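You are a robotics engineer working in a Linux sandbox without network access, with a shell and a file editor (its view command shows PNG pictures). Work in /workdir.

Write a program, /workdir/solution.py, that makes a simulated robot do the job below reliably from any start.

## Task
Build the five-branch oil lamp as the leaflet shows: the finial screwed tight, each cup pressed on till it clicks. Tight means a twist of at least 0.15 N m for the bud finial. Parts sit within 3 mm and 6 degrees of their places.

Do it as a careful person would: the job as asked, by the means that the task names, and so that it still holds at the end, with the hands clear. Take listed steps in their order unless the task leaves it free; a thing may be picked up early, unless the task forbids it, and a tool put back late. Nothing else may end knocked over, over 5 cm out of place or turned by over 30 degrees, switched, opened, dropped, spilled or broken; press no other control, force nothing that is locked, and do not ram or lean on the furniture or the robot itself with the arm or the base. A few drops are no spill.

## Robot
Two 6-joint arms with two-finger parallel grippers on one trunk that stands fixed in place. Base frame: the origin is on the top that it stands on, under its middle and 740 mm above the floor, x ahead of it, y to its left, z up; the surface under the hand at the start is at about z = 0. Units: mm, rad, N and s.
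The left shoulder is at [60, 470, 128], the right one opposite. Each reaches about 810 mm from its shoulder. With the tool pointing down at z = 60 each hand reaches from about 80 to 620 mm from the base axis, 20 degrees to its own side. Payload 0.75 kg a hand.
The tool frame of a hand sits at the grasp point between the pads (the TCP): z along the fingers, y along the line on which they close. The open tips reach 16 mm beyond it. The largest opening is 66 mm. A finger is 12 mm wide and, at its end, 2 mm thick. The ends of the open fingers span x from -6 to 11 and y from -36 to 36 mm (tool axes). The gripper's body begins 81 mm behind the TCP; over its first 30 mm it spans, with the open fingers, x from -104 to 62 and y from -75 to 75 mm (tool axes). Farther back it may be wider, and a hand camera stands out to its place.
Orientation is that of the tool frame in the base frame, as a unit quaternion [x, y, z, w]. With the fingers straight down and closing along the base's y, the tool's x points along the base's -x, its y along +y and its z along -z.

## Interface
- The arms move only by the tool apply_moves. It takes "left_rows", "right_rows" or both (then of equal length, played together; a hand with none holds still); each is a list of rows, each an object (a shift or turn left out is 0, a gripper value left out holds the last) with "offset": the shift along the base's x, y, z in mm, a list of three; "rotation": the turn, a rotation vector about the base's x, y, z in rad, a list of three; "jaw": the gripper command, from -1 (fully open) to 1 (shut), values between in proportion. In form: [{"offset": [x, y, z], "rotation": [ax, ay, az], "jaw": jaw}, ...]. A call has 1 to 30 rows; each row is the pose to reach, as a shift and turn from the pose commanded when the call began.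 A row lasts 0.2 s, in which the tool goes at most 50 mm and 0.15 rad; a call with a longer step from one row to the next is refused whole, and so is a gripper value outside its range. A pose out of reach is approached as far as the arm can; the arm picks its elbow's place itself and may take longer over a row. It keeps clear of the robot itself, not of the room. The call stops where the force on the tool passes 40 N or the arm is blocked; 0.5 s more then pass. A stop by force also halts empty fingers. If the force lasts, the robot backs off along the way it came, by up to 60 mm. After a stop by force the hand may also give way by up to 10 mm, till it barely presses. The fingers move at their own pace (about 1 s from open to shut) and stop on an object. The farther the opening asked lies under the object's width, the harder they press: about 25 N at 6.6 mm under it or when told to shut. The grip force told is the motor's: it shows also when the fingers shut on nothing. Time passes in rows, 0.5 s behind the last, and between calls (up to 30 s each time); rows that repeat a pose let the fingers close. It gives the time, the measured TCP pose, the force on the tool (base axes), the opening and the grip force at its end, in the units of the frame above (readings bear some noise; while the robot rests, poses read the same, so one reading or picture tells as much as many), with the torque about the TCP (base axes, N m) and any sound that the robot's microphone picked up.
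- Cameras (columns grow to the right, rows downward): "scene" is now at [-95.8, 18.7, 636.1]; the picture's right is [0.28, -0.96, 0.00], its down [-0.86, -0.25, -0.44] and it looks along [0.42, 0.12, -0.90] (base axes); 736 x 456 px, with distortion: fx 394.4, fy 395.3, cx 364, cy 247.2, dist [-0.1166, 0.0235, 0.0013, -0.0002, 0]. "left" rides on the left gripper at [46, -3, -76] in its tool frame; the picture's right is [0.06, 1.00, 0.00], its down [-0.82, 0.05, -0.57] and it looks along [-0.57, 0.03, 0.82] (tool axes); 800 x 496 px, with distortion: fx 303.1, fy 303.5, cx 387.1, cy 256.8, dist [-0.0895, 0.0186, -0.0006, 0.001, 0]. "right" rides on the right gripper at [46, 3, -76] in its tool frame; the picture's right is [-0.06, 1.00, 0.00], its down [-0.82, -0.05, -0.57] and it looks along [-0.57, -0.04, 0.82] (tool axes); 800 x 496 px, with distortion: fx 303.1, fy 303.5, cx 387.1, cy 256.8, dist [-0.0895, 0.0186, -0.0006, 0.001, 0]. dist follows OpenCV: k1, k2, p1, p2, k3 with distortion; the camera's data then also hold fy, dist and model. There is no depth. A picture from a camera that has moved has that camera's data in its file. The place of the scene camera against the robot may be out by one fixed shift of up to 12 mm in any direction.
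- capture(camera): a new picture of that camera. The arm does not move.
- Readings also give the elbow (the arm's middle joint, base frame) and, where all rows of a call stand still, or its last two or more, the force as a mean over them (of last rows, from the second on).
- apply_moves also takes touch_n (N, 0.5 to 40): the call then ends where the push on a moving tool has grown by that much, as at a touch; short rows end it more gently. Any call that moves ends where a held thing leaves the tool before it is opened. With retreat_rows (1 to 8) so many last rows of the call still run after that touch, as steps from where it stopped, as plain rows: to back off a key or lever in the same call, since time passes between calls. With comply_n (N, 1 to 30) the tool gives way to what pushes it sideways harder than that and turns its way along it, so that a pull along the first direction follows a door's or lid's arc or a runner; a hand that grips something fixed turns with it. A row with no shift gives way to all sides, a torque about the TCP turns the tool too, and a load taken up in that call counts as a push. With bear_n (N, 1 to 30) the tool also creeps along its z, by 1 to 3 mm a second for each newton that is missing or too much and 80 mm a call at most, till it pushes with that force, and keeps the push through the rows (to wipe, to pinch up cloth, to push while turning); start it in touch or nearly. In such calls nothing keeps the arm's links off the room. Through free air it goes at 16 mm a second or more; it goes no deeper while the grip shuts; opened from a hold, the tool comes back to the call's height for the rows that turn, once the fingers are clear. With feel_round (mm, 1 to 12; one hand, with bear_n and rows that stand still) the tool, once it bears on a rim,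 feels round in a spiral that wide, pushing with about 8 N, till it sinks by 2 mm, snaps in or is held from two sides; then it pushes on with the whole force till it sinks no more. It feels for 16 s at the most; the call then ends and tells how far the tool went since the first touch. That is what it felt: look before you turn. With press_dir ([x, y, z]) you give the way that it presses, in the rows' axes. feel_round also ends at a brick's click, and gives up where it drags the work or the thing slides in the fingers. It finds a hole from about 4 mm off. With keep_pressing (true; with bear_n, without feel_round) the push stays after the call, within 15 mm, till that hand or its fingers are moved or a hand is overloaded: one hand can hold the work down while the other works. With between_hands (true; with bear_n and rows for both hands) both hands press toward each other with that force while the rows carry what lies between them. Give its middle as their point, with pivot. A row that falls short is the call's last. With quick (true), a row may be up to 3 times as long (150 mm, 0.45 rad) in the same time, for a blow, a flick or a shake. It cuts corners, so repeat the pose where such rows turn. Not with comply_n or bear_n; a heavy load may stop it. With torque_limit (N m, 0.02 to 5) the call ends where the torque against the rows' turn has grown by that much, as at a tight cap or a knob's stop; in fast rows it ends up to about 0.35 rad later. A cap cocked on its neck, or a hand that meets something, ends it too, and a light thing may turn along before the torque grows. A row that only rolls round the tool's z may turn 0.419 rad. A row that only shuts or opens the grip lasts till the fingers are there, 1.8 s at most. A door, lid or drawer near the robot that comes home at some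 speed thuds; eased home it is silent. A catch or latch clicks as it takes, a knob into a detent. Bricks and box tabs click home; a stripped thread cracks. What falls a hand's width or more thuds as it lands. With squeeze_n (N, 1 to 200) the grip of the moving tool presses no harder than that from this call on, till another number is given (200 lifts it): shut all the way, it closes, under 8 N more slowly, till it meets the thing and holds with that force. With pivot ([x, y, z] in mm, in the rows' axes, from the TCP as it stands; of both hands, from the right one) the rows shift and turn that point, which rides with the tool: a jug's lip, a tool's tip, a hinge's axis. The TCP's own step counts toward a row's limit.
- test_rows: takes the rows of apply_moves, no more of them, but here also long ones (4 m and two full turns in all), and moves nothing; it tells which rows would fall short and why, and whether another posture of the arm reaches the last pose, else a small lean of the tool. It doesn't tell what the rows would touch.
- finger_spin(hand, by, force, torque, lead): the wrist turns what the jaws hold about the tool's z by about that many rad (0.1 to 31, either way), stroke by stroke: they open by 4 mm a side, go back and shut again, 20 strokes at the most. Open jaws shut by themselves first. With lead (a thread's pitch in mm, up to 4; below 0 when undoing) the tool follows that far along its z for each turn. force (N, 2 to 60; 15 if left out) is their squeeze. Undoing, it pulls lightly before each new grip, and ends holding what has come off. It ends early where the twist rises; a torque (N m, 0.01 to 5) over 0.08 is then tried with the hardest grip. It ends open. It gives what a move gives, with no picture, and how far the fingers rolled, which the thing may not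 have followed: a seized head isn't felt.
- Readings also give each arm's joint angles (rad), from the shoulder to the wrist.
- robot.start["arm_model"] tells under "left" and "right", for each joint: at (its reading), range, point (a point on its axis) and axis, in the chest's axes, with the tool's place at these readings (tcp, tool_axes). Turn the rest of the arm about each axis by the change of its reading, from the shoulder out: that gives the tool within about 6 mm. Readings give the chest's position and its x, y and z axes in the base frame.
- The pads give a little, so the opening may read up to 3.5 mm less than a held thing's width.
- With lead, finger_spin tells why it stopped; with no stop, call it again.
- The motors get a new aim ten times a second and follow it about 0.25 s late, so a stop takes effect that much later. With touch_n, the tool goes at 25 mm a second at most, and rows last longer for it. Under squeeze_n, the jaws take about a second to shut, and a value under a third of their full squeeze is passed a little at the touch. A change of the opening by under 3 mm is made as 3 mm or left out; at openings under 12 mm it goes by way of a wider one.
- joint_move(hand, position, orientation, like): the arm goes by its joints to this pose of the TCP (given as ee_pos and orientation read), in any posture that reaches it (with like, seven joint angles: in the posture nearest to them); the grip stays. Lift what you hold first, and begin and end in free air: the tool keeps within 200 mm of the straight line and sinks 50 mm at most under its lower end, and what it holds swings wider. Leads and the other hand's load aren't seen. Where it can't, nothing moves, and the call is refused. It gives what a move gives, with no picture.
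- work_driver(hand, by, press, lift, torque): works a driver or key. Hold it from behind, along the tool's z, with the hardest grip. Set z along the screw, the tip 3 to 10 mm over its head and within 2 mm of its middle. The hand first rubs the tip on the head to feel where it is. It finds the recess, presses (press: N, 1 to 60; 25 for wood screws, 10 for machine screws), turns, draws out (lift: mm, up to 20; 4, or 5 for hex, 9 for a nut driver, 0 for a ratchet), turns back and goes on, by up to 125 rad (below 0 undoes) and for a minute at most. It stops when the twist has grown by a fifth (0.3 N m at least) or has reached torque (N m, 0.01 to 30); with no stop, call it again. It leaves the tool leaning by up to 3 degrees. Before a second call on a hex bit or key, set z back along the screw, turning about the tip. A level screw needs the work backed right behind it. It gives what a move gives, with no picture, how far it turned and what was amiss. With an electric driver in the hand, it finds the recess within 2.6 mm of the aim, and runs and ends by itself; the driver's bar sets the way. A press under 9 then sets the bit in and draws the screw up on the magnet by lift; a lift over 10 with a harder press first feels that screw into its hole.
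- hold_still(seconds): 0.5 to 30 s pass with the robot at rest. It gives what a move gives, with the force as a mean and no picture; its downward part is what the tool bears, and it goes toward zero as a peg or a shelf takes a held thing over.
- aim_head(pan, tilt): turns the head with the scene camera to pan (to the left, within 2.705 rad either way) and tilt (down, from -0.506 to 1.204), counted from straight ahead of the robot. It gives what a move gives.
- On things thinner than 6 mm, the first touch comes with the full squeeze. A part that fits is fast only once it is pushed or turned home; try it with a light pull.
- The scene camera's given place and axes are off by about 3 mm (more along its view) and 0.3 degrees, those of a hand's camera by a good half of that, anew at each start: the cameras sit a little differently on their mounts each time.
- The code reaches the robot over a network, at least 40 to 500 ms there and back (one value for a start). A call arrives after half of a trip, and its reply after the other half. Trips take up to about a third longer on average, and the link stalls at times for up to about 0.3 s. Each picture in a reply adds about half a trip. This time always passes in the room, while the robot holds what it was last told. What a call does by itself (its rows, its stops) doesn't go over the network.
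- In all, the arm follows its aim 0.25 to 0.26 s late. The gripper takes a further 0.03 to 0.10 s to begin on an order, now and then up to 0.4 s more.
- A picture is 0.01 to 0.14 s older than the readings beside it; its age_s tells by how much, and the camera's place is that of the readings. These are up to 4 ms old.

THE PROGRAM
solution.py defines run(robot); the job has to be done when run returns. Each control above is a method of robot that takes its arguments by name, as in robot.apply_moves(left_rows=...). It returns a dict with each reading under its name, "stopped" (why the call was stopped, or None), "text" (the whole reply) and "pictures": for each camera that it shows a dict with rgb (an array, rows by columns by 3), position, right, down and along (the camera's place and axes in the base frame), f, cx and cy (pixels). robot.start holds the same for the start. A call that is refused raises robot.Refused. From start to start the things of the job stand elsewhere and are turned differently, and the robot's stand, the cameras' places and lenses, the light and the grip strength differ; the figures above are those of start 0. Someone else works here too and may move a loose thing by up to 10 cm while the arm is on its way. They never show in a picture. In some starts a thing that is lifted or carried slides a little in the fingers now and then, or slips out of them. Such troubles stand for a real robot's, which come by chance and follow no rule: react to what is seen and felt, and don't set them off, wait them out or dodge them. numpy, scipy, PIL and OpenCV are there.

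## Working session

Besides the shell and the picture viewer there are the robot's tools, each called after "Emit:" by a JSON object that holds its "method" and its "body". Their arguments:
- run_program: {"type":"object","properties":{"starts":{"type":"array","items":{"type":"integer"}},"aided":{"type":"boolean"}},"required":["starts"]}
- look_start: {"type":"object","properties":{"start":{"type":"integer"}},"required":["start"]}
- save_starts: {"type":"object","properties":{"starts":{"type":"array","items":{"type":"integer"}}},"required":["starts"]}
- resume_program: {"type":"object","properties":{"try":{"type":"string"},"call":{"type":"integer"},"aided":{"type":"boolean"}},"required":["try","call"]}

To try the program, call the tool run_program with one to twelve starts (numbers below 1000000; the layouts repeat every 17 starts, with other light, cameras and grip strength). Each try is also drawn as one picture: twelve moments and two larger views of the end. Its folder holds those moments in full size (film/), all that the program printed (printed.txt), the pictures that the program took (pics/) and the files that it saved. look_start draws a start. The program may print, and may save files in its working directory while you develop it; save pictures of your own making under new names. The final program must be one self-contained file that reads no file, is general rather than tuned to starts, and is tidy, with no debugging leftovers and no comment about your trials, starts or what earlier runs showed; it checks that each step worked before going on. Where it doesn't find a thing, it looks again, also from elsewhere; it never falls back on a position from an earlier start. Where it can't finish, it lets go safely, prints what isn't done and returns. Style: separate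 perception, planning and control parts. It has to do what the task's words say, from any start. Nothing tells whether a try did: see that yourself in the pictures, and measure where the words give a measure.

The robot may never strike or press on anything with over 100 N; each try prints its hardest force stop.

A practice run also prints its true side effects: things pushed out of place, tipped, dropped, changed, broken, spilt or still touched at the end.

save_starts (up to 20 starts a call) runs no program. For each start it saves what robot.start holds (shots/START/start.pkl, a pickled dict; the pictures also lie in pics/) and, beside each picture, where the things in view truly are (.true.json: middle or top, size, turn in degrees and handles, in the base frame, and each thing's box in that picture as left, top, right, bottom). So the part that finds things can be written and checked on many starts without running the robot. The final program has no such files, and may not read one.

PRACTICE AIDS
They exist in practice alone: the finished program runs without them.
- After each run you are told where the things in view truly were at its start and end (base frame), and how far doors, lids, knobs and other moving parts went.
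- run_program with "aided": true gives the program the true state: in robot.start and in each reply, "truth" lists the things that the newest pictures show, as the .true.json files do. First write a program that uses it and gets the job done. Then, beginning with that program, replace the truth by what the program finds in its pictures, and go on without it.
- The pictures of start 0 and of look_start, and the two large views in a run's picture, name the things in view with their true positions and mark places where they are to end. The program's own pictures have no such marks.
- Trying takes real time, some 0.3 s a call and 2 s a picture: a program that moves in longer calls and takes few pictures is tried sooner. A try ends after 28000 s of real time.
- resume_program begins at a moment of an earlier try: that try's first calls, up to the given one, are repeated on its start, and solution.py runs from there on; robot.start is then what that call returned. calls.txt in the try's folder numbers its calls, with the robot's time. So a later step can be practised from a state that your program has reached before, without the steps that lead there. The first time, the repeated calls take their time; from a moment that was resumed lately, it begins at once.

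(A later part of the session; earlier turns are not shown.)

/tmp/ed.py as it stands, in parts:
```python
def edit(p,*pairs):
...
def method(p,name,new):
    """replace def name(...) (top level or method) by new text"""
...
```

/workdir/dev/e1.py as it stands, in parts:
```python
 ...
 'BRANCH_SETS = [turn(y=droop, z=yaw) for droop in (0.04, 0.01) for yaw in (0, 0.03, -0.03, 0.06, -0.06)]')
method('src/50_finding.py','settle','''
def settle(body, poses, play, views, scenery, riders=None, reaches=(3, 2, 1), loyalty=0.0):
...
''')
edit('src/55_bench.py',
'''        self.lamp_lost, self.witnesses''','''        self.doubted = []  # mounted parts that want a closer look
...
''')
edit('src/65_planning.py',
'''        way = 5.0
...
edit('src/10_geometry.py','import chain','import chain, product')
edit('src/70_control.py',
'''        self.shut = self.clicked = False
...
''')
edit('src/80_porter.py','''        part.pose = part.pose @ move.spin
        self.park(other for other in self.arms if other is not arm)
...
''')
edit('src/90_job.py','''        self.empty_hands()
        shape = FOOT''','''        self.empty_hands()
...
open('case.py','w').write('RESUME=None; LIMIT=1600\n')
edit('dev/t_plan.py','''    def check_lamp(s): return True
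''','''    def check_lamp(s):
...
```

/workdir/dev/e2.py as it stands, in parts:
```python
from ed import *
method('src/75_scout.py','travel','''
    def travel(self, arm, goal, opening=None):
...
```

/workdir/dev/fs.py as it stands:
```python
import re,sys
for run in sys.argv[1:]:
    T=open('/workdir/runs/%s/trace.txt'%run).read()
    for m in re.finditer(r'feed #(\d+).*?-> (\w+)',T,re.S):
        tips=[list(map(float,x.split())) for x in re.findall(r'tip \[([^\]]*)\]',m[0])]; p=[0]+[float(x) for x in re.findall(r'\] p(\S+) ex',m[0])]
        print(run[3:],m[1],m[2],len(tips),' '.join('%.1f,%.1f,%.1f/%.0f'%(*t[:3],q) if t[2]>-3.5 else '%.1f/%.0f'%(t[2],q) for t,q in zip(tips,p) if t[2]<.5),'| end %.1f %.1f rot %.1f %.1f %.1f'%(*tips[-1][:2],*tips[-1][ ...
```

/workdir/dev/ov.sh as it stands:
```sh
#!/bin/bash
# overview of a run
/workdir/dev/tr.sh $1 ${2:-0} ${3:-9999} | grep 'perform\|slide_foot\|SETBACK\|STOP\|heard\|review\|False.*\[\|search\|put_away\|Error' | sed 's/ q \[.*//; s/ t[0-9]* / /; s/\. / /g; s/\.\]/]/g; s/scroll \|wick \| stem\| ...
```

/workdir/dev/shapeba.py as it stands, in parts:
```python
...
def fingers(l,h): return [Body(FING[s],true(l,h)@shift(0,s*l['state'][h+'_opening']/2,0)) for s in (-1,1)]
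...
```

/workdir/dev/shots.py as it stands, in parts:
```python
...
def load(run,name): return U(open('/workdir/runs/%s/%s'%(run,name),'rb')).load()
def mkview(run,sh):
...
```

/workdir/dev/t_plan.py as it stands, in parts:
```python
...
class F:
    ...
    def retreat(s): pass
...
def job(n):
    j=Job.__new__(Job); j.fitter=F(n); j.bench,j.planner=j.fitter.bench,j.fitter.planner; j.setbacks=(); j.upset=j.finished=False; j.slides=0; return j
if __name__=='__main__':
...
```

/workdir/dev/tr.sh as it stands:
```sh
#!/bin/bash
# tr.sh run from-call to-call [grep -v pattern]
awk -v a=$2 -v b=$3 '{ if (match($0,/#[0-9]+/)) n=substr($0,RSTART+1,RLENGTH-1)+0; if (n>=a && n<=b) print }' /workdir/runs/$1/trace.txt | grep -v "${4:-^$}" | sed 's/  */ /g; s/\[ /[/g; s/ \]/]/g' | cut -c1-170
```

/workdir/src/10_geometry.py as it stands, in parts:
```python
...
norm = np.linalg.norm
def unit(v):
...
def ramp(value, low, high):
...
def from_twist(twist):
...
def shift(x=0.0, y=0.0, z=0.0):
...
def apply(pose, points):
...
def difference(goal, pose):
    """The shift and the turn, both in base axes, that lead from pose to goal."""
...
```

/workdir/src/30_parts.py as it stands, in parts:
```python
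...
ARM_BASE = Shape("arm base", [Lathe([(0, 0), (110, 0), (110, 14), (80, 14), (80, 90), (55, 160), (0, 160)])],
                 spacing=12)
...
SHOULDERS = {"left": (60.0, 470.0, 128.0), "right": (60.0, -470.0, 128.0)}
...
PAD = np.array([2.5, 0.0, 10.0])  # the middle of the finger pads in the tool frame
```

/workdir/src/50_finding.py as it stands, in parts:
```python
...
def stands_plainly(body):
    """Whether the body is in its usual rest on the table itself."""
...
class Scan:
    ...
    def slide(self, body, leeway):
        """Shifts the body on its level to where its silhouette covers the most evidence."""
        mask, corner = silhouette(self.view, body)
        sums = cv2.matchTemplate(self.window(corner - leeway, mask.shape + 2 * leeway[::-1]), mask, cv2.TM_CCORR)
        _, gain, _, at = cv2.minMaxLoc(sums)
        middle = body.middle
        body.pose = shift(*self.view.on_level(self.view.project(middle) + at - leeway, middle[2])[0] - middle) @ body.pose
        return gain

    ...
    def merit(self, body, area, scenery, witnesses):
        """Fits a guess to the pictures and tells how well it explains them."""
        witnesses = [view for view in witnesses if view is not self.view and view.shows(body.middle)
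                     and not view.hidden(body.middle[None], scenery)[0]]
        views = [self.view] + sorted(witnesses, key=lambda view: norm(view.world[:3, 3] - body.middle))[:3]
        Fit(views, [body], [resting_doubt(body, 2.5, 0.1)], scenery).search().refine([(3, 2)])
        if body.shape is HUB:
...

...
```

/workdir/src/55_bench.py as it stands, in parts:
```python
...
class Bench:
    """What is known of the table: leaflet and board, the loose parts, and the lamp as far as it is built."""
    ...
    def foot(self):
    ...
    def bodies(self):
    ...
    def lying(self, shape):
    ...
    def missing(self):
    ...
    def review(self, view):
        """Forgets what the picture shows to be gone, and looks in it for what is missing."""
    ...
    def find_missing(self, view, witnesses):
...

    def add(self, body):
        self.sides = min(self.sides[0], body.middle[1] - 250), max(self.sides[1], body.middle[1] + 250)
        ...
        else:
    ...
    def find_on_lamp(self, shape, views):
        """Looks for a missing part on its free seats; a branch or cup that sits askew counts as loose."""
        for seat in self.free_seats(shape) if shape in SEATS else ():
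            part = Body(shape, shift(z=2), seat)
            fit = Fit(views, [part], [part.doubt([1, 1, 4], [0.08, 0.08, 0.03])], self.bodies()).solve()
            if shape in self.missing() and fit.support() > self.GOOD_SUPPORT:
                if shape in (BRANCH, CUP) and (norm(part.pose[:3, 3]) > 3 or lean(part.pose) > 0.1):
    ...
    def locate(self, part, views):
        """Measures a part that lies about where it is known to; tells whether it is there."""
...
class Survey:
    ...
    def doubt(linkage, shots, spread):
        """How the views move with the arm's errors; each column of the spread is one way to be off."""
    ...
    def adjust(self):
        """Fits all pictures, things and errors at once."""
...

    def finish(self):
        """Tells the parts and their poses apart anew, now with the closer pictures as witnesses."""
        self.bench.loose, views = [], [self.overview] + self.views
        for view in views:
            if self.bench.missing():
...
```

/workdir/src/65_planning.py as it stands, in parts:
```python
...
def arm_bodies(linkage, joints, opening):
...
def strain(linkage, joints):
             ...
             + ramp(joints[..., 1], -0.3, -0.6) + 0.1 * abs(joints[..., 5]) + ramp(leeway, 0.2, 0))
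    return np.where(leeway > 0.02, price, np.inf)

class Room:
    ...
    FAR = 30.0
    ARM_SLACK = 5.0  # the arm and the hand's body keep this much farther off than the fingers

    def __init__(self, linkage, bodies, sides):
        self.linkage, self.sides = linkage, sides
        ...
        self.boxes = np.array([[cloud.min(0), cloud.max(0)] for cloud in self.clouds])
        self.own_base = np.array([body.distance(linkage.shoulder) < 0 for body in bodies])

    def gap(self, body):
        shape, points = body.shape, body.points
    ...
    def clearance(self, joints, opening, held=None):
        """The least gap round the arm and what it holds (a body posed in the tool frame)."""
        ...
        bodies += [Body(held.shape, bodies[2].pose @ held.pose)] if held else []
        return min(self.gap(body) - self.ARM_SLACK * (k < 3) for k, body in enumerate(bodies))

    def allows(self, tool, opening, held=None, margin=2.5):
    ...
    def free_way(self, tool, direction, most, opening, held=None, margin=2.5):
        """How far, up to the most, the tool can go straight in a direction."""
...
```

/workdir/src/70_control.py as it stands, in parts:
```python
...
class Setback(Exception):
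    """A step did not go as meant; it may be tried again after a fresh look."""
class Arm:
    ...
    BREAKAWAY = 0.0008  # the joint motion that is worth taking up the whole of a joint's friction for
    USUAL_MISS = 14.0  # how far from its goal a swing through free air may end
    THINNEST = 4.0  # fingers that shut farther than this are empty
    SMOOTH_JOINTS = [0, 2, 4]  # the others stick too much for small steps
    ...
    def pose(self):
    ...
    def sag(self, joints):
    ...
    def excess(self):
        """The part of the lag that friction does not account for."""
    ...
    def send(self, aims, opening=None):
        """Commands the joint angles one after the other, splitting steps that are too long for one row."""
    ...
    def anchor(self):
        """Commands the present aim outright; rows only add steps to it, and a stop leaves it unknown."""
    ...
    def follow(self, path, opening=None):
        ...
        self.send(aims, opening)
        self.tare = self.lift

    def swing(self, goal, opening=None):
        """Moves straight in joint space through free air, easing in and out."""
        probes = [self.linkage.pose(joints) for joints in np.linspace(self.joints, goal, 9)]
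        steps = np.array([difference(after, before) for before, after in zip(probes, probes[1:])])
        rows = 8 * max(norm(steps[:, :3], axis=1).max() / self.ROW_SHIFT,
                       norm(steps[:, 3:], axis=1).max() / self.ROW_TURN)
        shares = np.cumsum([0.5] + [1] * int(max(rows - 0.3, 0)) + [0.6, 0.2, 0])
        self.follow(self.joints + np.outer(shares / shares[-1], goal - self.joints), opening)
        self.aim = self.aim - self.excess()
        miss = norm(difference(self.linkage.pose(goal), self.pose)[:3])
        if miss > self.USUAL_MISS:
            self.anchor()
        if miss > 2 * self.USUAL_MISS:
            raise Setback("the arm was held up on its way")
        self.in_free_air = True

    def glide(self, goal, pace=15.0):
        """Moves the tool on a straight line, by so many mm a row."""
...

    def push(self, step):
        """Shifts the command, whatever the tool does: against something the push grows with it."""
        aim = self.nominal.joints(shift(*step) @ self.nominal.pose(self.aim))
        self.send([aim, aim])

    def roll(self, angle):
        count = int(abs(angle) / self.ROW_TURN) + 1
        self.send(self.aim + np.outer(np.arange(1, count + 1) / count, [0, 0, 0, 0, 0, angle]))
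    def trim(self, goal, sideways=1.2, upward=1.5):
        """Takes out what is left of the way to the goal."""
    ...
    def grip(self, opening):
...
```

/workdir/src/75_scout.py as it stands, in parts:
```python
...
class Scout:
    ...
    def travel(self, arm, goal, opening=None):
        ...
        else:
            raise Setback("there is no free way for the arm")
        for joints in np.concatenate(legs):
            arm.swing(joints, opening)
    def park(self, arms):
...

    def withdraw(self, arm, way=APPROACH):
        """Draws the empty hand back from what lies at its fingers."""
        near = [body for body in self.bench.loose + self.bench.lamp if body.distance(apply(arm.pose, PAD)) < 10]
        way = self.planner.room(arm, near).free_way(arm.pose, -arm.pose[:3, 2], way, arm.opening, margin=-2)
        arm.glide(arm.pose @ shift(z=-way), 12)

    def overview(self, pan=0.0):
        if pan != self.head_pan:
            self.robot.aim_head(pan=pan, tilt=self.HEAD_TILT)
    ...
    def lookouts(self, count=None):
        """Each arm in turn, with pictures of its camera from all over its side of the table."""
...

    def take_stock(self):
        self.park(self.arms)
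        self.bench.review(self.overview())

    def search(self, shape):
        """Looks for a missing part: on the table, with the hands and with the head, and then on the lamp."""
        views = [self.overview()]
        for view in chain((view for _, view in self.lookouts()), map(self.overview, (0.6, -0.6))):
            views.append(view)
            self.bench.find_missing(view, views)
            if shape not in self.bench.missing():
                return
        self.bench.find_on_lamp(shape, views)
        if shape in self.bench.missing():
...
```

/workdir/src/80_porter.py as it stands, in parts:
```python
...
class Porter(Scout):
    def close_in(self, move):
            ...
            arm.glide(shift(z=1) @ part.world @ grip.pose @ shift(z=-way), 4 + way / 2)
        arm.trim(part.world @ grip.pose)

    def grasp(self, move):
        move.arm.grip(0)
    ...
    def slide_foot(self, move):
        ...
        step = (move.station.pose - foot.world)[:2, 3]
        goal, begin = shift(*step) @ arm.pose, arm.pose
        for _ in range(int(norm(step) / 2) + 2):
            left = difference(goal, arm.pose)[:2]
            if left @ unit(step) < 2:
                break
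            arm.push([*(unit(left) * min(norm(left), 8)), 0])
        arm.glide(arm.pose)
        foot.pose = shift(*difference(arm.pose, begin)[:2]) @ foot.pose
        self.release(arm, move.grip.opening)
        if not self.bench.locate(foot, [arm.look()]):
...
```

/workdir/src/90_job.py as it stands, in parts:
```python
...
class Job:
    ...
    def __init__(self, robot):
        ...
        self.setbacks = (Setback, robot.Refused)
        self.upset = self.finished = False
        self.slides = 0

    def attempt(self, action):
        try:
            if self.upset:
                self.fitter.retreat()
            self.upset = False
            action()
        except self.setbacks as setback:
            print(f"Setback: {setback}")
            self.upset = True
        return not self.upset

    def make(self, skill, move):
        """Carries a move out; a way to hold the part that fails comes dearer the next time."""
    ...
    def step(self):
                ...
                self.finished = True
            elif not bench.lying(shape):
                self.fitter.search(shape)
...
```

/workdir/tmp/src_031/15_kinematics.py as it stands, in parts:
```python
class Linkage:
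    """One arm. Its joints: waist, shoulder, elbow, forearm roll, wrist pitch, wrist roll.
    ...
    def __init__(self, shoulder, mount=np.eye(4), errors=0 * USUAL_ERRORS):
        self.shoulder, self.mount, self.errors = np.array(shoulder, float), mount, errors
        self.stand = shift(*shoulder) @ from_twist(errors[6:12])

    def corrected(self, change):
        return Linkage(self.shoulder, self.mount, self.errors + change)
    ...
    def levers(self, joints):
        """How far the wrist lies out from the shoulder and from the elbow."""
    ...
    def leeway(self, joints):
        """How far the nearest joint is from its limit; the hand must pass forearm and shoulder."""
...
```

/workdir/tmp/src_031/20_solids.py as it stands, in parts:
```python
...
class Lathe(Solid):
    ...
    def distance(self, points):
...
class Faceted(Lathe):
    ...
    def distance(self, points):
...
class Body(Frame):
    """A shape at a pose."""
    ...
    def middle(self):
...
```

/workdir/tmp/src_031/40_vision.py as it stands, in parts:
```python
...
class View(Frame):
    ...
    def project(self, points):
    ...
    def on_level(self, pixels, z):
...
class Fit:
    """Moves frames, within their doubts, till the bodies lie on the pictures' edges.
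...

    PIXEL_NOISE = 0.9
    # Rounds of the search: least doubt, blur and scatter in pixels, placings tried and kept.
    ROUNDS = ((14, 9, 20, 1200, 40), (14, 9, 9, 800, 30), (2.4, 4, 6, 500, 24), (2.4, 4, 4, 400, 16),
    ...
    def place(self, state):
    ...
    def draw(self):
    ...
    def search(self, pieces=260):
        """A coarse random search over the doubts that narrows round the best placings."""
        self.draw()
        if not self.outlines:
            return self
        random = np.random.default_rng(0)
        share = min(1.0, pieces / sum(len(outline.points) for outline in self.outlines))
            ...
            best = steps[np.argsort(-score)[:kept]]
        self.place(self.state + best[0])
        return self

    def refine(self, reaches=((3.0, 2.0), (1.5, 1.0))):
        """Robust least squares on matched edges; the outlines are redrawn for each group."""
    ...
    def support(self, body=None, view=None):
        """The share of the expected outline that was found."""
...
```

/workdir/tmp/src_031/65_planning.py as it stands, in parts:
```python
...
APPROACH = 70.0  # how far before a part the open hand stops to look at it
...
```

```bash
cd /workdir/dev; ./ov.sh 043_start41 780 9999 | head -40; cat > q.py <<'E'
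from shots import *
R=load(sys.argv[1],'rec.pkl')
for r in R:
    if r['n'] in map(int,sys.argv[2:]): 
        L=Linkage(SHOULDERS[r['arm']]); print(r['n'],'aim',r['aim'],'q',r['q'],'lever %.0f'%L.levers(r['q'])[0],'lee %.2f %.2f'%(L.leeway(r['q']),L.leeway(r['aim'])),L.pose(r['q'])[:3,3])
E
python q.py 043_start34 735 737 739 745 757 759 777 779;  ./ov.sh 043_start38 600 9999 | head -8; grep -h 'glide' ../runs/043_start*/trace.txt | sed 's/\[/ /g' | awk '{m=sqrt($4*$4+$5*$5+$6*$6); if(m>7) n++} END {print n, NR}'
```

```text
 #810 right cup at [192 -265 13] grip [0 0 19] lean 0.45i -> seat [85 -105 123]
 locate v812 False [0.72] 0.72 [0 0 0 0 0 0]
 !! SETBACK the cup is not where it was #812
 review v815 gone [] new ['cup [197 -268 20] lean 1.17'] missing [] 
 #815 right cup at [300 -141 13] grip [0 0 19] lean 0.30i -> seat [85 -105 123]
 locate v817 False [0.87] 0.87 [0 0 0 0 0 0]
 !! SETBACK the cup is not where it was #817
 review v820 gone [] new ['cup [511 699 10] lean 3.06'] missing [] 
 #820 left cup at [245 29 13] grip [0 0 19] lean 0.30i -> seat [171 -47 122]
 !! STOP stopped in row 5 (left hand): the held thing left the tool; the commanded pose is now the measured one
 !! SETBACK the cup slipped out of the fingers #829
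 review v833 gone [] new ['cup [285 24 18] lean 1.07'] missing [] 
 #833 right cup at [285 24 18] grip [0 0 19] lean 0.60i -> seat [85 -105 123]
 !! heard: snap #877
 #883 right cup at [196 -389 13] grip [0 0 19] lean 0.45i -> seat [172 -47 122]
 !! heard: snap #936
 #941 right cup at [368 -381 13] grip [0 0 19] lean 0.45i -> seat [253 -113 123]
 !! heard: snap #986
 !! SETBACK there is no way to bring a cup to its place #991
 !! SETBACK there is no way to bring a cup to its place #992
 !! SETBACK there is no way to bring a cup to its place #993
 !! SETBACK there is no way to bring a cup to its place #994
 !! SETBACK there is no way to bring a cup to its place #995
 !! SETBACK there is no way to bring a cup to its place #996
 !! SETBACK there is no way to bring a cup to its place #997
 review v998 gone ['cup [511 699 10] lean 3.06'] new [] missing ['cup'] 
 !! SETBACK there is no way to bring a cup to its place #998
 review v999 gone [] new ['cup [505 689 16] lean 1.01'] missing [] 
 #999 left cup at [505 689 16] grip [0 0 19] lean 0.75i -> table [200 100 0]
 locate v1001 False [0.17] 0.17 [0 0 0 0 0 0]
 !! SETBACK the cup is not where it was #1001
 review v1004 gone [] new [] missing ['cup'] 
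 !! SETBACK there is no way to bring a cup to its place #1004
 review v1005 gone [] new [] missing ['cup'] 
 !! SETBACK there is no way to bring a cup to its place #1005
 review v1006 gone [] new [] missing ['cup'] 
 !! SETBACK there is no way to bring a cup to its place #1006
 review v1007 gone [] new [] missing ['cup'] 
 !! SETBACK there is no way to bring a cup to its place #1007
 review v1008 gone [] new [] missing ['cup'] 
735 aim [-0.81 -0.18  2.61  0.77  1.33 -2.57] q [-0.81 -0.18  2.61  0.76  1.33 -2.56] lever 200 lee 0.10 0.10 [243.6 472.1  79.6]
737 aim [-0.64 -0.07  2.69  0.93  1.15 -2.65] q [-0.69 -0.11  2.68  0.88  1.2  -2.62] lever 189 lee 0.06 0.06 [250.7 497.5  55.1]
739 aim [-0.56 -0.02  2.72  1.03  1.08 -2.7 ] q [-0.7  -0.11  2.68  0.88  1.2  -2.62] lever 187 lee 0.06 0.03 [248.9 497.4  54.3]
745 aim [-0.56 -0.01  2.73  1.03  1.07 -2.71] q [-0.71 -0.12  2.68  0.87  1.2  -2.62] lever 188 lee 0.06 0.02 [249.7 495.2  55.6]
757 aim [-0.68  0.04  2.7   0.99  1.19 -2.78] q [-0.83 -0.03  2.64  0.84  1.32 -2.72] lever 203 lee 0.11 0.05 [246.2 480.3  63.1]
759 aim [-0.59  0.08  2.73  1.1   1.12 -2.83] q [-0.83 -0.03  2.63  0.84  1.32 -2.73] lever 204 lee 0.11 0.02 [246.6 478.6  62.6]
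777 aim [-0.6  -0.16  2.69  0.87  1.11 -2.54] q [-0.6  -0.16  2.69  0.87  1.11 -2.54] lever 185 lee 0.05 0.04 [253.6 503.3  49.5]
779 aim [-0.52 -0.1   2.72  0.96  1.02 -2.59] q [-0.6  -0.16  2.69  0.87  1.11 -2.54] lever 184 lee 0.05 0.03 [253.3 503.5  49.3]
 #607 right branch at [102 151 14] grip [28 0 16] lean 0.40o -> seat [278 -112 99]
 #655 left branch at [465 252 14] grip [28 0 16] lean 0.20o -> table [81 -182 13]
 #681 right branch at [101 -150 13] grip [28 0 16] lean 0.50i -> seat [302 -119 99]
 #731 left branch at [185 412 14] grip [34 0 15] lean 0.50i -> table [81 232 13]
 !! SETBACK the fingers did not get hold of the branch #744
 #749 left branch at [186 413 15] grip [34 0 15] lean 0.40i -> table [81 -182 13]
 !! SETBACK the fingers did not get hold of the branch #762
 !! SETBACK the arm was held up on its way #765
208 1906
```

```bash
cd /workdir/dev; cat > q2.py <<'E'
from shots import *
import re
rows=[]
for run in sorted(glob.glob('/workdir/runs/043_*')+glob.glob('/workdir/runs/036_*')):
    run=os.path.basename(run); R={r['n']:r for r in load(run,'rec.pkl')}
    for l in open('/workdir/runs/%s/trace.txt'%run):
        m=re.search(r'\.(glide|swing) #(\d+) miss \[(.*?)\]',l)
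        if not m or int(m[2]) not in R: continue
        miss=norm(np.array(m[3].split(),float)[:3]); r=R[int(m[2])]; L=Linkage(SHOULDERS[r['arm']]); b=arm_bodies(L,r['q'],28)
        if r['q'][2]<2.2 and miss<12: continue
        P=b[2].points; d=[b[0].distance(P).min(),Body(ARM_BASE,shift(*L.shoulder[:2])).distance(P).min(),norm(P-L.shoulder,axis=1).min()]
        rows.append((run,r['n'],m[1],miss,r['q'],d,r['F']))
last=None
for x in rows:
    if x[3]>12 or min(x[5][:2])<45:
        if last is None or last[0]!=x[0] or norm(last[4]-x[4])>.05 or (last[3]>12)!=(x[3]>12): print(x[0][2:],x[1],x[2][0],'%.0f'%x[3],x[4],np.round(x[5]),'' if x[3]<12 else '<<')
        last=x
E
python q2.py > ../tmp/q2.txt; wc -l ../tmp/q2.txt; grep '<<' ../tmp/q2.txt | awk 'NR%2==1' | head -40; echo; grep -v '<<' ../tmp/q2.txt | grep -v 'start34\|start38' | head -20; python shots.py 043_start41 812 817
```

```text
82 ../tmp/q2.txt
6_start13 1195 s 17 [-0.46  0.68  0.74 -0.3   1.97  2.33] [104. 390. 453.] <<
6_start5 1422 g 12 [-0.81  0.89  0.29 -0.73  1.83  1.13] [158. 437. 501.] <<
6_start5 1426 g 16 [-0.82  0.8   0.26 -0.75  1.9   1.06] [155. 433. 495.] <<
6_start5 1430 g 22 [-0.82  0.69  0.29 -0.77  1.96  1.01] [150. 431. 489.] <<
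6_start5 1434 g 22 [-0.82  0.63  0.22 -0.8   2.03  0.92] [150. 433. 487.] <<
6_start5 1438 g 26 [-0.82  0.52  0.26 -0.83  2.07  0.87] [148. 438. 485.] <<
6_start5 1444 g 24 [-0.83  0.41  0.26 -0.87  2.12  0.78] [148. 447. 484.] <<
6_start8 669 s 21 [-0.89  0.25  1.84  0.04  1.68  0.04] [185. 211. 273.] <<
6_start8 673 g 20 [-0.99  0.27  2.07  0.01  1.45  0.17] [170. 155. 224.] <<
6_start8 699 g 13 [-0.85  0.13  1.67 -0.48  1.3  -1.58] [226. 274. 338.] <<
6_start8 703 s 14 [-0.03 -0.34  1.69 -0.01  1.82 -0.03] [186. 275. 304.] <<
3_start34 748 g 37 [-1.03 -0.2   2.44  0.62  1.58 -2.57] [ 76.  64. 123.] <<
3_start34 768 g 63 [-1.18 -0.06  2.29  0.58  1.73 -2.68] [ 91.  96. 157.] <<
3_start34 788 g 24 [-0.9  -0.25  2.48  0.65  1.48 -2.49] [ 72.  56. 117.] <<
3_start34 806 g 61 [-1.18 -0.05  2.28  0.58  1.74 -2.69] [ 92.  99. 160.] <<
3_start34 826 g 41 [-1.07 -0.14  2.39  0.59  1.61 -2.61] [ 85.  73. 134.] <<
3_start34 846 g 26 [-0.9  -0.3   2.49  0.64  1.5  -2.47] [ 67.  50. 112.] <<
3_start34 864 g 27 [-0.95 -0.26  2.47  0.62  1.51 -2.51] [ 71.  56. 116.] <<
3_start34 882 g 43 [-1.04 -0.17  2.41  0.62  1.61 -2.59] [ 82.  70. 130.] <<
3_start34 902 g 39 [-1.04 -0.16  2.4   0.62  1.61 -2.59] [ 83.  70. 131.] <<
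3_start34 922 g 16 [-0.79 -0.34  2.51  0.64  1.41 -2.4 ] [ 66.  47. 110.] <<
3_start36 755 g 25 [-0.12 -0.16  2.55 -0.39  1.24  2.64] [52. 29. 99.] <<
3_start38 736 g 20 [-1.12  0.02  2.5   0.43  1.35  0.4 ] [ 75.  34. 106.] <<
3_start38 754 g 28 [-1.09 -0.08  2.51  0.39  1.33  0.46] [ 71.  35. 102.] <<
3_start38 772 g 15 [-1.12 -0.04  2.49  0.42  1.4   0.43] [ 72.  38. 105.] <<
3_start38 794 g 29 [-1.08 -0.1   2.51  0.4   1.34 -2.67] [ 55.  36. 104.] <<
3_start38 814 g 30 [-1.13 -0.01  2.49  0.42  1.39  0.41] [ 75.  39. 107.] <<
3_start38 832 g 18 [-1.12 -0.05  2.49  0.42  1.42 -2.71] [ 57.  42. 109.] <<
3_start38 852 g 17 [-1.08 -0.13  2.51  0.4   1.38 -2.66] [ 55.  38. 103.] <<
3_start38 872 g 16 [-1.09 -0.11  2.5   0.39  1.37  0.48] [ 70.  37. 103.] <<
3_start38 894 g 28 [-1.1  -0.02  2.5   0.43  1.39 -2.72] [ 56.  39. 108.] <<

3_start36 753 g 5 [-0.12 -0.16  2.55 -0.39  1.24  2.64] [52. 29. 99.] 
```

View /workdir/tmp/m.png

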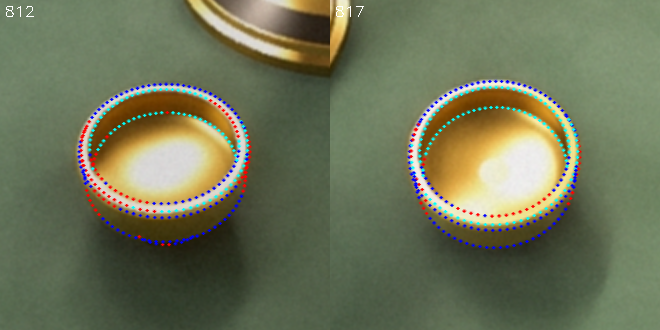

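```bash
cd /workdir/dev; cat >> q2.py <<'E'
print('STALLS')
seen=[]
for a,x in zip(rows,rows[1:]):
    if x[3]>8 and a[3]>8 and norm(a[4]-x[4])<.02 and x[4][2]>2 and not any(norm(x[4]-s)<.08 for s in seen): seen.append(x[4]); print(x[0][2:],x[1],x[4],np.round(x[5]))
print('FREE')
for x in sorted([x for x in rows if x[3]<3],key=lambda x:x[5][1])[:12]: print(x[0][2:],x[1],x[4],np.round(x[5]))
E
python q2.py | sed -n '/STALLS/,$p'
```

```text
STALLS
3_start34 739 [-0.7  -0.11  2.68  0.88  1.2  -2.62] [44. 16. 94.]
3_start34 759 [-0.83 -0.03  2.63  0.84  1.32 -2.73] [50. 20. 97.]
3_start34 780 [-0.61 -0.15  2.68  0.87  1.12 -2.54] [50. 20. 98.]
3_start34 818 [-0.76 -0.09  2.66  0.84  1.23 -2.65] [48. 18. 96.]
3_start34 914 [-0.53 -0.2   2.69  0.84  1.03 -2.45] [51. 20. 99.]
3_start36 756 [-0.12 -0.15  2.55 -0.39  1.24  2.64] [ 53.  30. 100.]
3_start38 737 [-1.12  0.02  2.5   0.43  1.34  0.41] [ 75.  34. 106.]
3_start38 755 [-1.08 -0.08  2.51  0.4   1.33  0.47] [ 71.  35. 102.]
3_start38 774 [-1.12 -0.04  2.49  0.42  1.4   0.43] [ 72.  38. 105.]
3_start38 794 [-1.08 -0.1   2.51  0.4   1.34 -2.67] [ 55.  36. 104.]
3_start38 835 [-1.11 -0.03  2.5   0.43  1.4  -2.71] [ 56.  39. 107.]
FREE
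3_start34 777 [-0.6  -0.16  2.69  0.87  1.11 -2.54] [49. 20. 98.]
3_start34 911 [-0.54 -0.22  2.69  0.82  1.06 -2.43] [51. 20. 98.]
3_start34 755 [-0.86 -0.04  2.61  0.81  1.36 -2.71] [52. 23. 98.]
3_start34 869 [-0.79 -0.16  2.62  0.79  1.32 -2.59] [50. 24. 97.]
3_start34 793 [-0.89 -0.04  2.6   0.79  1.37 -2.72] [54. 24. 97.]
3_start34 735 [-0.81 -0.18  2.61  0.76  1.33 -2.56] [50. 25. 97.]
3_start34 889 [-0.82 -0.16  2.61  0.77  1.34 -2.6 ] [51. 25. 97.]
3_start34 813 [-0.84 -0.14  2.6   0.75  1.35 -2.61] [53. 27. 98.]
3_start34 833 [-0.73 -0.26  2.61  0.74  1.3  -2.46] [52. 28. 99.]
3_start34 851 [-0.78 -0.23  2.6   0.71  1.31 -2.5 ] [53. 29. 98.]
3_start34 775 [-0.76 -0.25  2.6   0.72  1.31 -2.48] [52. 29. 98.]
3_start34 909 [-0.69 -0.33  2.6   0.67  1.27 -2.37] [53. 29. 97.]
```

```bash
cd /workdir/dev; for s in 35 36 37 39 41 42 43 45; do grep 'glide\|trim\|swing' ../runs/043_start$s/trace.txt | sed 's/\[/ /g' | awk -v s=$s '{m=sqrt($4*$4+$5*$5+$6*$6); if(m>7 || ($1==".trim" && m>2.2)) printf "%s %s %s %.0f; ", s,$1,$2,m}'; done; echo; for s in 35 36 37 39 41 42 43 45 34 38; do echo -n "$s: "; grep -c 'verify' ../runs/043_start$s/trace.txt; done; python fs.py 043_start{34,35,36,37,38,39,41,42,43,45} | cut -c1-110
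```

```text
35 .glide #42 8; 35 .swing #83 9; 35 .glide #87 7; 35 .glide #106 8; 35 .glide #107 7; 35 .glide #108 8; 35 .glide #148 7; 35 .glide #149 7; 35 .glide #150 7; 35 .glide #213 8; 35 .swing #215 7; 35 .swing #216 7; 35 .glide #254 8; 35 .swing #721 7; 35 .glide #744 8; 35 .glide #1042 8; 36 .trim #48 3; 36 .glide #59 8; 36 .glide #236 12; 36 .swing #237 11; 36 .glide #701 8; 36 .glide #703 7; 36 .glide #705 9; 36 .glide #707 8; 36 .glide #755 25; 36 .glide #756 27; 36 .glide #757 27; 36 .glide #758 27; 36 .glide #759 27; 36 .glide #760 28; 36 .glide #761 28; 36 .trim #761 28; 36 .glide #764 29; 36 .swing #766 27; 37 .glide #59 7; 37 .glide #205 10; 37 .glide #206 9; 37 .swing #230 9; 37 .glide #907 7; 37 .swing #938 10; 39 .swing #114 8; 39 .glide #141 8; 39 .swing #776 9; 41 .glide #76 9; 41 .glide #830 8; 41 .swing #831 9; 42 .swing #89 9; 42 .glide #114 8; 45 .trim #50 3; 45 .glide #150 7; 45 .swing #257 7; 45 .swing #646 10; 45 .glide #763 7; 
35: 0
36: 0
37: 0
39: 0
41: 0
42: 0
43: 0
45: 0
34: 0
38: 0
_start34 525 True 14 -0.3,-0.2,-0.4/0 -0.5,-0.1,-0.9/-0 -0.8,-0.1,-1.4/0 -0.3,0.1,-3.1/-0 -4.3/0 -7.4/-1 -8.4/
_start34 578 True 15 0.1,0.2,-2.0/0 -5.0/-1 -7.6/-1 -7.2/0 -9.5/0 -11.6/1 -11.4/2 -11.8/1 | end 0.2 0.1 rot 0.
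_start34 655 True 13 0.2,-0.1,-0.0/-1 0.3,-0.1,-0.8/-1 0.2,-0.0,-1.4/0 0.1,0.0,-1.7/1 -5.0/-2 -7.2/-1 -8.8/-2 
_start34 703 True 13 -0.1,-0.1,-0.2/-1 0.0,-0.0,-0.8/0 0.1,-0.0,-1.2/-1 0.2,0.1,-2.0/0 0.2,0.1,-3.4/-1 -5.2/1 
_start35 523 False 14 -0.6,0.0,0.2/-1 -0.5,-0.1,-0.0/0 -1.5,0.9,-0.0/0 1.2,-1.4,0.2/1 | end 0.2 0.2 rot -0.3 -
_start35 554 True 14 -0.0,-0.2,0.1/-0 0.3,-0.6,-0.7/0 -0.0,-0.5,-1.3/0 0.2,-0.3,-1.9/-0 0.2,-0.3,-2.7/1 -5.0/-
_start35 607 True 18 -0.4,-0.9,-2.6/-0 -0.3,-0.9,-2.5/1 -0.1,-1.3,-2.3/1 1.8,-1.2,-2.3/2 1.7,0.1,-3.0/2 0.7,-0
_start35 667 True 14 -0.3,-0.7,-2.2/-2 0.0,-0.8,-2.6/3 0.2,-0.4,-2.9/4 0.3,-0.4,-3.0/5 -4.7/-2 -5.5/4 -6.7/5 -
_start35 744 True 14 0.7,-0.3,-2.0/-1 0.4,-0.1,-2.2/0 -4.9/-0 -5.6/2 -9.2/0 -9.8/2 -14.0/1 | end 0.4 0.2 rot 0
_start35 822 True 15 -0.3,1.3,-0.1/-1 0.5,0.3,-0.9/-2 0.1,-0.1,-1.9/1 -0.4,-0.2,-2.4/2 -0.2,-0.2,-2.8/5 -5.1/-
_start36 487 False 17 -0.2,0.2,0.4/1 -0.3,0.2,0.5/0 -0.1,0.2,-1.6/-1 -0.0,0.2,-1.5/0 0.7,-0.7,-2.3/0 0.8,-0.7,
_start36 524 True 25 0.3,0.4,0.0/2 0.2,0.4,-0.5/2 -0.0,-0.1,-1.1/2 -0.1,-0.0,-1.2/3 -0.3,-0.4,-2.5/2 0.0,-1.2,
_start36 623 True 18 0.3,0.1,0.3/1 0.3,-0.2,-0.6/0 -0.4,-0.1,-1.8/2 -0.2,-0.1,-2.0/2 -3.8/2 -4.6/2 -6.2/3 -7.2
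_start36 707 True 19 0.2,-0.3,0.3/1 0.2,0.4,-1.6/-1 0.2,0.4,-1.5/1 0.3,0.0,-3.0/-0 0.2,0.0,-2.9/1 -5.4/-0 -5.9
_start36 824 True 11 -0.0,-0.3,-0.3/-2 0.2,-0.2,-1.2/-1 -0.2,0.5,-1.4/1 -4.2/-3 -4.5/0 -8.3/-4 -9.5/-1 -12.6/4
_start36 895 True 11 0.2,-0.1,-0.6/-0 0.3,-0.4,-1.0/-1 -3.8/-2 -6.1/-2 -7.2/1 -8.8/-0 -12.3/0 | end 0.1 0.0 ro
_start37 506 True 12 -0.1,-0.3,-0.3/-0 -0.1,0.0,-2.6/-1 -3.6/-2 -5.1/-1 -8.7/-2 -11.0/-1 -13.1/-2 | end -0.2 -
_start37 577 True 16 0.3,-0.1,0.1/1 0.2,-0.1,-0.5/1 0.1,-0.1,-0.4/1 -0.1,0.1,-3.0/-1 -5.1/-0 -5.4/1 -7.5/1 -8.
_start37 632 True 17 0.6,0.1,-0.8/1 0.5,0.1,-1.1/0 0.2,0.1,-1.5/2 0.3,0.0,-1.5/1 -3.9/1 -3.8/3 -6.4/2 -6.3/4 -
_start37 713 True 13 -0.4,-0.5,-0.2/-2 -0.2,0.4,-1.7/-1 -0.3,-0.1,-2.4/0 -4.7/-2 -6.6/-1 -8.7/-3 -10.9/-1 -13.
_start37 788 True 14 -0.1,0.3,0.0/-1 0.4,-0.5,-1.8/1 0.3,-0.6,-2.1/-0 -4.5/-2 -4.9/1 -9.3/-0 -11.5/-1 -12.3/-2
_start38 502 True 15 0.2,0.8,0.1/-0 0.0,0.2,-1.2/-0 -0.3,0.0,-1.8/1 -0.2,-0.1,-2.3/3 -0.2,0.1,-2.3/5 -3.6/0 -6
_start38 558 True 11 0.2,0.4,-1.5/1 0.3,0.3,-2.0/0 0.1,0.3,-2.4/-0 -5.0/-0 -5.3/1 -10.3/-0 -12.3/2 -12.7/2 | e
_start38 626 True 12 -0.1,0.0,-0.2/-1 -0.3,-0.0,-0.8/0 0.1,0.2,-1.9/-0 -3.9/-2 -5.1/-0 -8.4/-1 -10.3/-2 -13.4/
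_start38 700 True 13 -0.2,-0.2,0.4/-0 -0.2,0.2,-1.4/4 -0.1,0.2,-1.6/1 -3.5/0 -4.2/0 -6.7/-2 -8.2/0 -11.6/0 -11
_start39 472 True 14 0.5,-0.2,-0.2/-1 0.5,-0.1,-0.9/1 -0.5,0.1,-1.1/0 -4.9/-3 -5.9/1 -9.2/2 -10.7/4 -11.8/5 -1
_start39 523 False 17 1.0,0.3,-0.8/-0 0.8,0.6,-1.7/0 0.6,0.6,-1.3/2 0.5,-0.5,-1.4/2 1.1,-0.1,-1.2/2 0.9,-0.8,-
_start39 560 False 14 0.1,1.3,-1.0/0 0.1,1.2,-0.7/0 0.1,0.2,-0.2/1 -0.4,-0.5,-0.3/1 1.2,-0.3,-0.8/1 -0.8,-0.9,
_start39 591 True 12 -0.6,0.0,0.5/-1 -0.1,0.1,-0.6/0 0.2,-0.3,-1.3/1 0.1,0.0,-2.9/0 -4.6/-1 -9.3/-0 -11.8/-1 -
_start39 640 True 13 0.4,-0.2,-1.5/0 0.3,-0.1,-2.7/2 0.5,-0.2,-2.8/4 -6.2/-1 -6.7/2 -8.6/1 -10.8/1 -14.4/2 | e
_start39 712 True 13 0.3,0.9,0.0/-1 0.4,0.9,-0.5/-2 0.5,0.8,-0.7/-0 -0.1,-0.4,-1.9/-1 -0.3,-0.4,-2.2/-0 -4.7/-
_start39 785 False 19 -0.1,-0.3,-1.1/2 -0.1,-0.2,-1.2/2 -0.6,0.3,-1.4/2 -0.6,0.3,-1.4/3 -0.6,0.4,-1.2/3 0.3,0.
_start39 826 True 13 0.2,-0.5,0.2/0 0.1,-0.7,-0.3/0 0.1,-0.5,-0.9/1 0.0,0.3,-1.8/-1 -0.2,0.1,-3.0/1 -5.9/-1 -7
_start41 427 True 16 -0.7,-0.5,-0.6/-0 -0.5,0.0,-0.8/0 0.6,0.5,-1.5/0 0.7,-0.1,-1.6/1 1.2,0.2,-3.2/1 1.1,0.3,-
_start41 509 True 17 -0.1,-0.1,-0.4/-0 -0.0,0.0,-0.5/0 0.5,-0.3,-2.2/-1 0.5,-0.4,-2.3/0 -4.5/0 -5.1/2 -6.9/2 -
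_start41 589 True 14 1.0,-0.1,-0.2/-2 1.1,0.4,-0.7/-0 -0.6,0.7,-0.7/-2 0.1,0.4,-1.5/-3 -0.4,-0.4,-1.9/-3 -3.8/
_start41 664 True 16 0.5,0.2,0.2/0 0.8,-0.1,-0.1/1 -0.1,0.2,-2.4/0 -0.1,-0.1,-2.5/1 -4.2/1 -6.4/2 -7.8/4 -9.3/
_start41 781 True 12 0.3,0.7,0.1/-1 0.2,0.1,-1.1/-1 0.1,0.2,-2.2/-2 -0.0,0.2,-2.7/0 -0.0,0.2,-3.2/-1 -6.3/-2 -
_start42 478 True 14 -0.2,0.6,-0.2/-2 0.1,0.4,-1.0/-1 -0.0,0.5,-1.5/0 -0.4,0.2,-2.1/-0 -0.4,0.2,-2.7/-0 -5.3/-
_start42 527 False 20 0.3,-0.0,0.2/1 0.2,0.1,0.4/1 0.4,0.4,-0.6/1 0.6,-0.3,-1.0/1 0.5,-0.5,-1.2/2 0.3,-0.4,-1.
_start42 570 True 12 -0.3,-0.0,0.2/0 -0.4,0.0,-0.3/1 0.6,-0.2,-0.8/2 0.5,-0.0,-1.2/1 -3.5/0 -4.6/1 -5.7/2 -8.5
_start42 639 True 14 0.8,-0.5,-0.7/0 0.9,0.3,-1.5/1 1.0,0.4,-2.0/-0 0.9,0.1,-2.6/1 -4.2/1 -6.5/-1 -8.6/-0 -11.
_start42 689 True 17 0.2,0.9,-0.4/-0 -0.2,0.2,-0.9/-1 -0.3,-0.3,-1.4/0 -0.3,-0.3,-1.4/0 -0.3,-0.0,-3.1/0 -0.3,
_start42 771 True 15 -0.4,-0.2,-0.4/-1 -0.3,-0.5,-1.3/3 -0.2,-0.5,-1.4/3 0.3,-0.4,-3.0/-1 0.0,-0.1,-3.5/-0 -4.
_start43 411 True 16 -0.1,-0.2,0.4/1 0.3,-0.3,-0.5/1 -0.0,-0.2,-1.0/2 0.0,-0.3,-2.5/2 -0.2,-0.3,-2.4/1 -4.6/-0
_start43 510 True 10 0.3,-0.7,-0.1/-0 -0.2,-0.2,-1.5/-0 -0.1,0.1,-1.9/1 -5.8/-1 -6.0/1 -13.0/-3 | end -0.1 0.3
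_start43 600 True 12 -0.5,0.6,0.4/-0 -0.3,0.5,-0.3/-1 -0.0,-0.0,-1.9/-1 0.1,-0.0,-2.5/0 -4.0/-0 -5.8/1 -9.8/-2
_start43 672 True 13 -0.1,0.3,0.1/1 -0.4,-0.7,-1.5/-0 -0.2,-0.4,-2.5/2 -0.0,-0.4,-2.8/4 -5.0/-1 -6.1/-1 -8.6/2
_start43 749 True 15 -0.1,-0.1,0.4/-1 -0.2,-0.0,-0.3/0 -0.3,-0.2,-1.1/1 -0.1,-0.1,-1.2/2 -4.3/-2 -4.4/1 -6.6/-
_start45 474 True 13 -0.3,-0.4,0.5/0 0.0,-0.7,-1.4/0 -0.2,-0.4,-2.7/-0 -0.1,-0.3,-3.3/-1 -6.8/-1 -8.7/0 -10.1/
_start45 521 True 14 0.0,-0.1,-0.6/-1 -0.0,0.1,-1.1/-1 -0.4,0.7,-1.4/0 -3.5/-2 -3.8/-2 -6.8/-0 -8.9/1 -10.3/2 
_start45 594 True 12 -0.5,-0.1,-0.2/-0 -0.3,0.4,-1.0/-2 -0.3,0.4,-1.3/0 -3.7/-1 -5.2/1 -6.6/3 -9.9/1 -12.5/2 |
_start45 663 True 15 0.5,0.1,-0.8/-0 0.4,-0.1,-0.8/0 0.1,-0.2,-3.2/-0 0.4,0.2,-3.4/2 -4.6/2 -6.4/2 -7.9/2 -10.
_start45 738 True 12 0.3,0.2,-0.4/-1 0.3,0.2,-1.1/-1 0.3,0.4,-1.4/0 -5.9/-6 -8.3/-3 -9.3/-1 -12.2/-2 -12.6/-2 
```

```bash
cd /workdir/dev; cp -r ../src ../tmp/src043; cat > e3.py <<'E'
from ed import *
edit('src/40_vision.py','''        """A coarse random search over the doubts that narrows round the best placings."""
        self.draw()
        if not self.outlines:
            return self
''','''        """A random search over the doubts that narrows round the best placings.

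        Gives the best placing, the present one, and some more round the best.
        """
        self.draw()
        if not self.outlines:
            return [self.state]
''','''        self.place(self.state + best[0])
        return self
''','''        kicks = random.normal(size=(4, len(self.state))) * np.minimum(3 / pixels_per_sigma, 0.7) @ axes.T
        return self.state + np.r_[best[:1], 0 * best[:1], best[0] + kicks, best[0] - kicks]
''')
method('src/40_vision.py','solve','''
    def solve(self, tries=10):
        """Refines the placings that a search gives till one fits well, and keeps the best."""
        outcomes = []
        for state in self.search()[:tries]:
            self.place(state)
            self.refine()
            outcomes.append((self.support() - 0.03 * bool(outcomes), self.state, self.outlines))
            if self.support() > self.AMPLE_SUPPORT:
                break
        _, state, self.outlines = max(outcomes, key=lambda outcome: outcome[0])
        self.place(state)
        return self
''')
edit('src/40_vision.py','''    PIXEL_NOISE = 0.9
''','''    PIXEL_NOISE, AMPLE_SUPPORT = 0.9, 0.75
''')
edit('src/50_finding.py','''scenery).search().refine([(3, 2)])''','''scenery).solve(2 + 4 * stands_plainly(body))''',
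'''        body.pose = shift(*self.view.on_level(self.view.project(middle) + at - leeway, middle[2])[0] - middle) @ body.pose
''','''        place = self.view.on_level(self.view.project(middle) + at - leeway, middle[2])[0]
        body.pose = shift(*place - middle) @ body.pose
''')
edit('src/15_kinematics.py','''        self.stand = shift(*shoulder) @ from_twist(errors[6:12])
''','''        self.stand = shift(*shoulder) @ from_twist(errors[6:12])
        self.barred = []  # postures that the arm failed to reach
''')
edit('src/65_planning.py','''    return np.where(leeway > 0.02''','''    price = price + sum(3 * ramp(norm(joints - barred, axis=-1), 0.6, 0.2) for barred in linkage.barred)
    return np.where(leeway > 0.02''',
'''keep this much farther off than the fingers
''','''keep this much farther off than the fingers
    BASE_SLACK = 42.0  # the robot itself holds the hand's body this far from the arm's base
''','''        self.own_base = np.array([body.distance(linkage.shoulder) < 0 for body in bodies])
''','''        self.own_base = np.array([body.distance(linkage.shoulder) < 0 for body in bodies])
        self.base = bodies[self.own_base.argmax()]
''','''        return min(self.gap(body) - self.ARM_SLACK * (k < 3) for k, body in enumerate(bodies))
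''','''        gaps = [self.gap(body) - self.ARM_SLACK * (k < 3) for k, body in enumerate(bodies)]
        return min(*gaps, self.base.distance(bodies[2].points).min() - self.BASE_SLACK)
''')
edit('src/70_control.py','''        miss = norm(difference(self.linkage.pose(goal), self.pose)[:3])
        if miss > self.USUAL_MISS:
            self.anchor()
        if miss > 2 * self.USUAL_MISS:
            raise Setback("the arm was held up on its way")
''','','''    USUAL_MISS = 14.0  # how far from its goal a swing through free air may end
''','','''        self.tare = self.lift

''','''        self.tare = self.lift
        self.check_arrival(path[-1])

    def check_arrival(self, goal, most_miss=20.0):
        """An arm that has not got to its goal is not left pushing toward it."""
        if norm(difference(self.linkage.pose(goal), self.pose)[:3]) > most_miss:
            self.linkage.barred.append(goal)
            self.aim = self.aim - self.excess()
            self.anchor()
            raise Setback("the arm was held up on its way")

''')
method('src/70_control.py','push','''
    def push(self, step):
        """Shifts the command, whatever the tool does: against something the push grows with it."""
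        joints = self.linkage.joints(shift(*step) @ self.pose)
        aim = self.aim + joints - self.joints + self.sag(joints) - self.sag(self.joints)
        self.send([aim, aim])
''')
edit('src/55_bench.py','''    def add(self, body):''','''    def recount(self, views, adjust=None):
        """Tells the loose parts and their poses apart anew, with all the pictures as witnesses."""
        self.loose = []
        for view in views:
            if self.missing():
                self.find_missing(view, views)
                fit = adjust() if adjust else Fit(views, self.loose, [shot.doubt(1, 0.002) for shot in views],
                                                  self.bodies()).refine()
                self.loose = [body for body in self.loose if fit.support(body) > self.GOOD_SUPPORT]

    def add(self, body):''')
method('src/55_bench.py','finish','''
    def finish(self):
        self.bench.recount([self.overview] + self.views, self.adjust)
''')
edit('src/75_scout.py','''        else:
            raise Setback("there is no free''','''        else:
            arm.in_free_air = room.clearance(arm.joints, widest, arm.held) > 10
            raise Setback("there is no free''')
method('src/75_scout.py','withdraw','''
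    def withdraw(self, arm, way=APPROACH):
        """Draws the empty hand back from what lies at its fingers."""
        near = [body for body in self.bench.loose + self.bench.lamp if body.distance(apply(arm.pose, PAD)) < 10]
        room = self.planner.room(arm, near)
        margin = min(room.clearance(arm.joints, arm.opening), 0) - 2
        arm.glide(arm.pose @ shift(z=-room.free_way(arm.pose, -arm.pose[:3, 2], way, arm.opening, margin=margin)), 12)
''')
method('src/75_scout.py','take_stock','''
    def take_stock(self):
        try:
            self.park(self.arms)
        finally:
            self.bench.review(self.overview())
''')
method('src/75_scout.py','search','''
    def search(self, shape):
        """Looks for a part all over the table, with the hands and with the head, and then on the lamp."""
        views = [self.overview(pan) for pan in (0, 0.6, -0.6)] + [view for _, view in self.lookouts()]
        self.bench.recount(views)
        self.bench.find_on_lamp(shape, views)
        if shape in self.bench.missing():
            raise Setback(f"a {shape.name} is nowhere to be seen")
''')
edit('src/55_bench.py','''            part = Body(shape, shift(z=2), seat)
            fit = Fit(views, [part], [part.doubt([1, 1, 4], [0.08, 0.08, 0.03])], self.bodies()).solve()
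            if shape in self.missing() and fit.support() > self.GOOD_SUPPORT:''','''            part = Body(shape, shift(z=2), seat)
            fit = Fit(views, [part], [part.doubt([1, 1, 4], [0.08, 0.08, 0.03])], self.bodies())
            if shape in self.missing() and fit.solve().support() > self.GOOD_SUPPORT:''')
edit('src/80_porter.py','''        arm.trim(part.world @ grip.pose)
''','''        arm.trim(part.world @ grip.pose)
        arm.check_arrival(arm.linkage.joints(part.world @ grip.pose), 6)
''','''        goal, begin = shift(*step) @ arm.pose, arm.pose
        for _ in range(int(norm(step) / 2) + 2):
            left = difference(goal, arm.pose)[:2]
            if left @ unit(step) < 2:
                break
            arm.push([*(unit(left) * min(norm(left), 8)), 0])
        arm.glide(arm.pose)
        foot.pose = shift(*difference(arm.pose, begin)[:2]) @ foot.pose
''','''        goal, sunk = shift(*step) @ arm.pose, 0.0
        for _ in range(int(norm(step) / 2) + 2):
            before, left = arm.pose, (goal - arm.pose)[:2, 3]
            if left @ unit(step) < 2:
                break
            depth = np.clip(1 + 1.5 * (arm.pose - goal)[2, 3], 0, 6)  # the fingers tend to ride up the neck
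            arm.push([*(unit(left) * min(norm(left), 8)), sunk - depth])
            foot.pose, sunk = shift(*(arm.pose - before)[:2, 3]) @ foot.pose, depth
        arm.glide(arm.pose)
''')
edit('src/90_job.py','''        self.upset = self.finished = False
        self.slides = 0
''','''        self.mishaps = 0  # steps in a row that ended in a setback
        self.slides, self.finished = 0, False
''','elif not bench.lying(shape):','elif not bench.lying(shape) or self.mishaps % 3 == 2:')
method('src/90_job.py','attempt','''
    def attempt(self, action):
        try:
            if self.mishaps:
                self.fitter.retreat()
            action()
            self.mishaps = 0
        except self.setbacks as setback:
            print(f"Setback: {setback}")
            self.mishaps += 1
        return not self.mishaps
''')
edit('dev/t_plan.py','j.upset=j.finished=False','j.mishaps=0; j.finished=False')
E
python e3.py; cd ..; python build.py; cd dev; cat > t_loc.py <<'E'
from shots import *
rng=np.random.default_rng(1); B=Bench()
for run in sys.argv[1:]:
    bad=[]; n=0; t=time.process_time()
    for sh in load(run,'shots.pkl'):
        if sh[0]!='locate' or sh[1] in [b[0] for b in bad]: continue
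        v,bs=mkview(run,sh); p=bs[0]; B.loose=[p]
        if Fit([v],[p],[p.doubt(1,.01)]).refine().support()<.55: continue
        w=p.pose; p.pose=shift(*rng.normal(size=2)*2.5)@sh[5][0][1]; ok=B.locate(p,[v]); d=norm(p.middle-apply(w,p.shape.middle)); n+=1
        if not ok or d>1.5: bad.append((sh[1],p.shape.name[:4],ok,round(float(d),1)))
    print(run,n,bad,'%.0f'%(time.process_time()-t))
E
export OMP_NUM_THREADS=1 OPENBLAS_NUM_THREADS=1; python t_loc.py 043_start{34,35,36,37,38} & python t_loc.py 043_start{39,41,42,43,45}; wait
```

```text
2658 lines
043_start39 79 [] 8
043_start41 81 [(264, 'bud ', True, 2.1), (975, 'wick', True, 2.3)] 8
043_start42 83 [] 8
043_start43 87 [(817, 'wick', True, 1.8)] 8
043_start45 79 [] 8
043_start34 76 [] 8
043_start35 91 [(1068, 'wick', True, 1.6)] 10
043_start36 96 [(1065, 'wick', True, 2.3)] 12
043_start37 93 [(911, 'wick', True, 10.4), (1020, 'wick', True, 1.7)] 11
043_start38 74 [] 8
```

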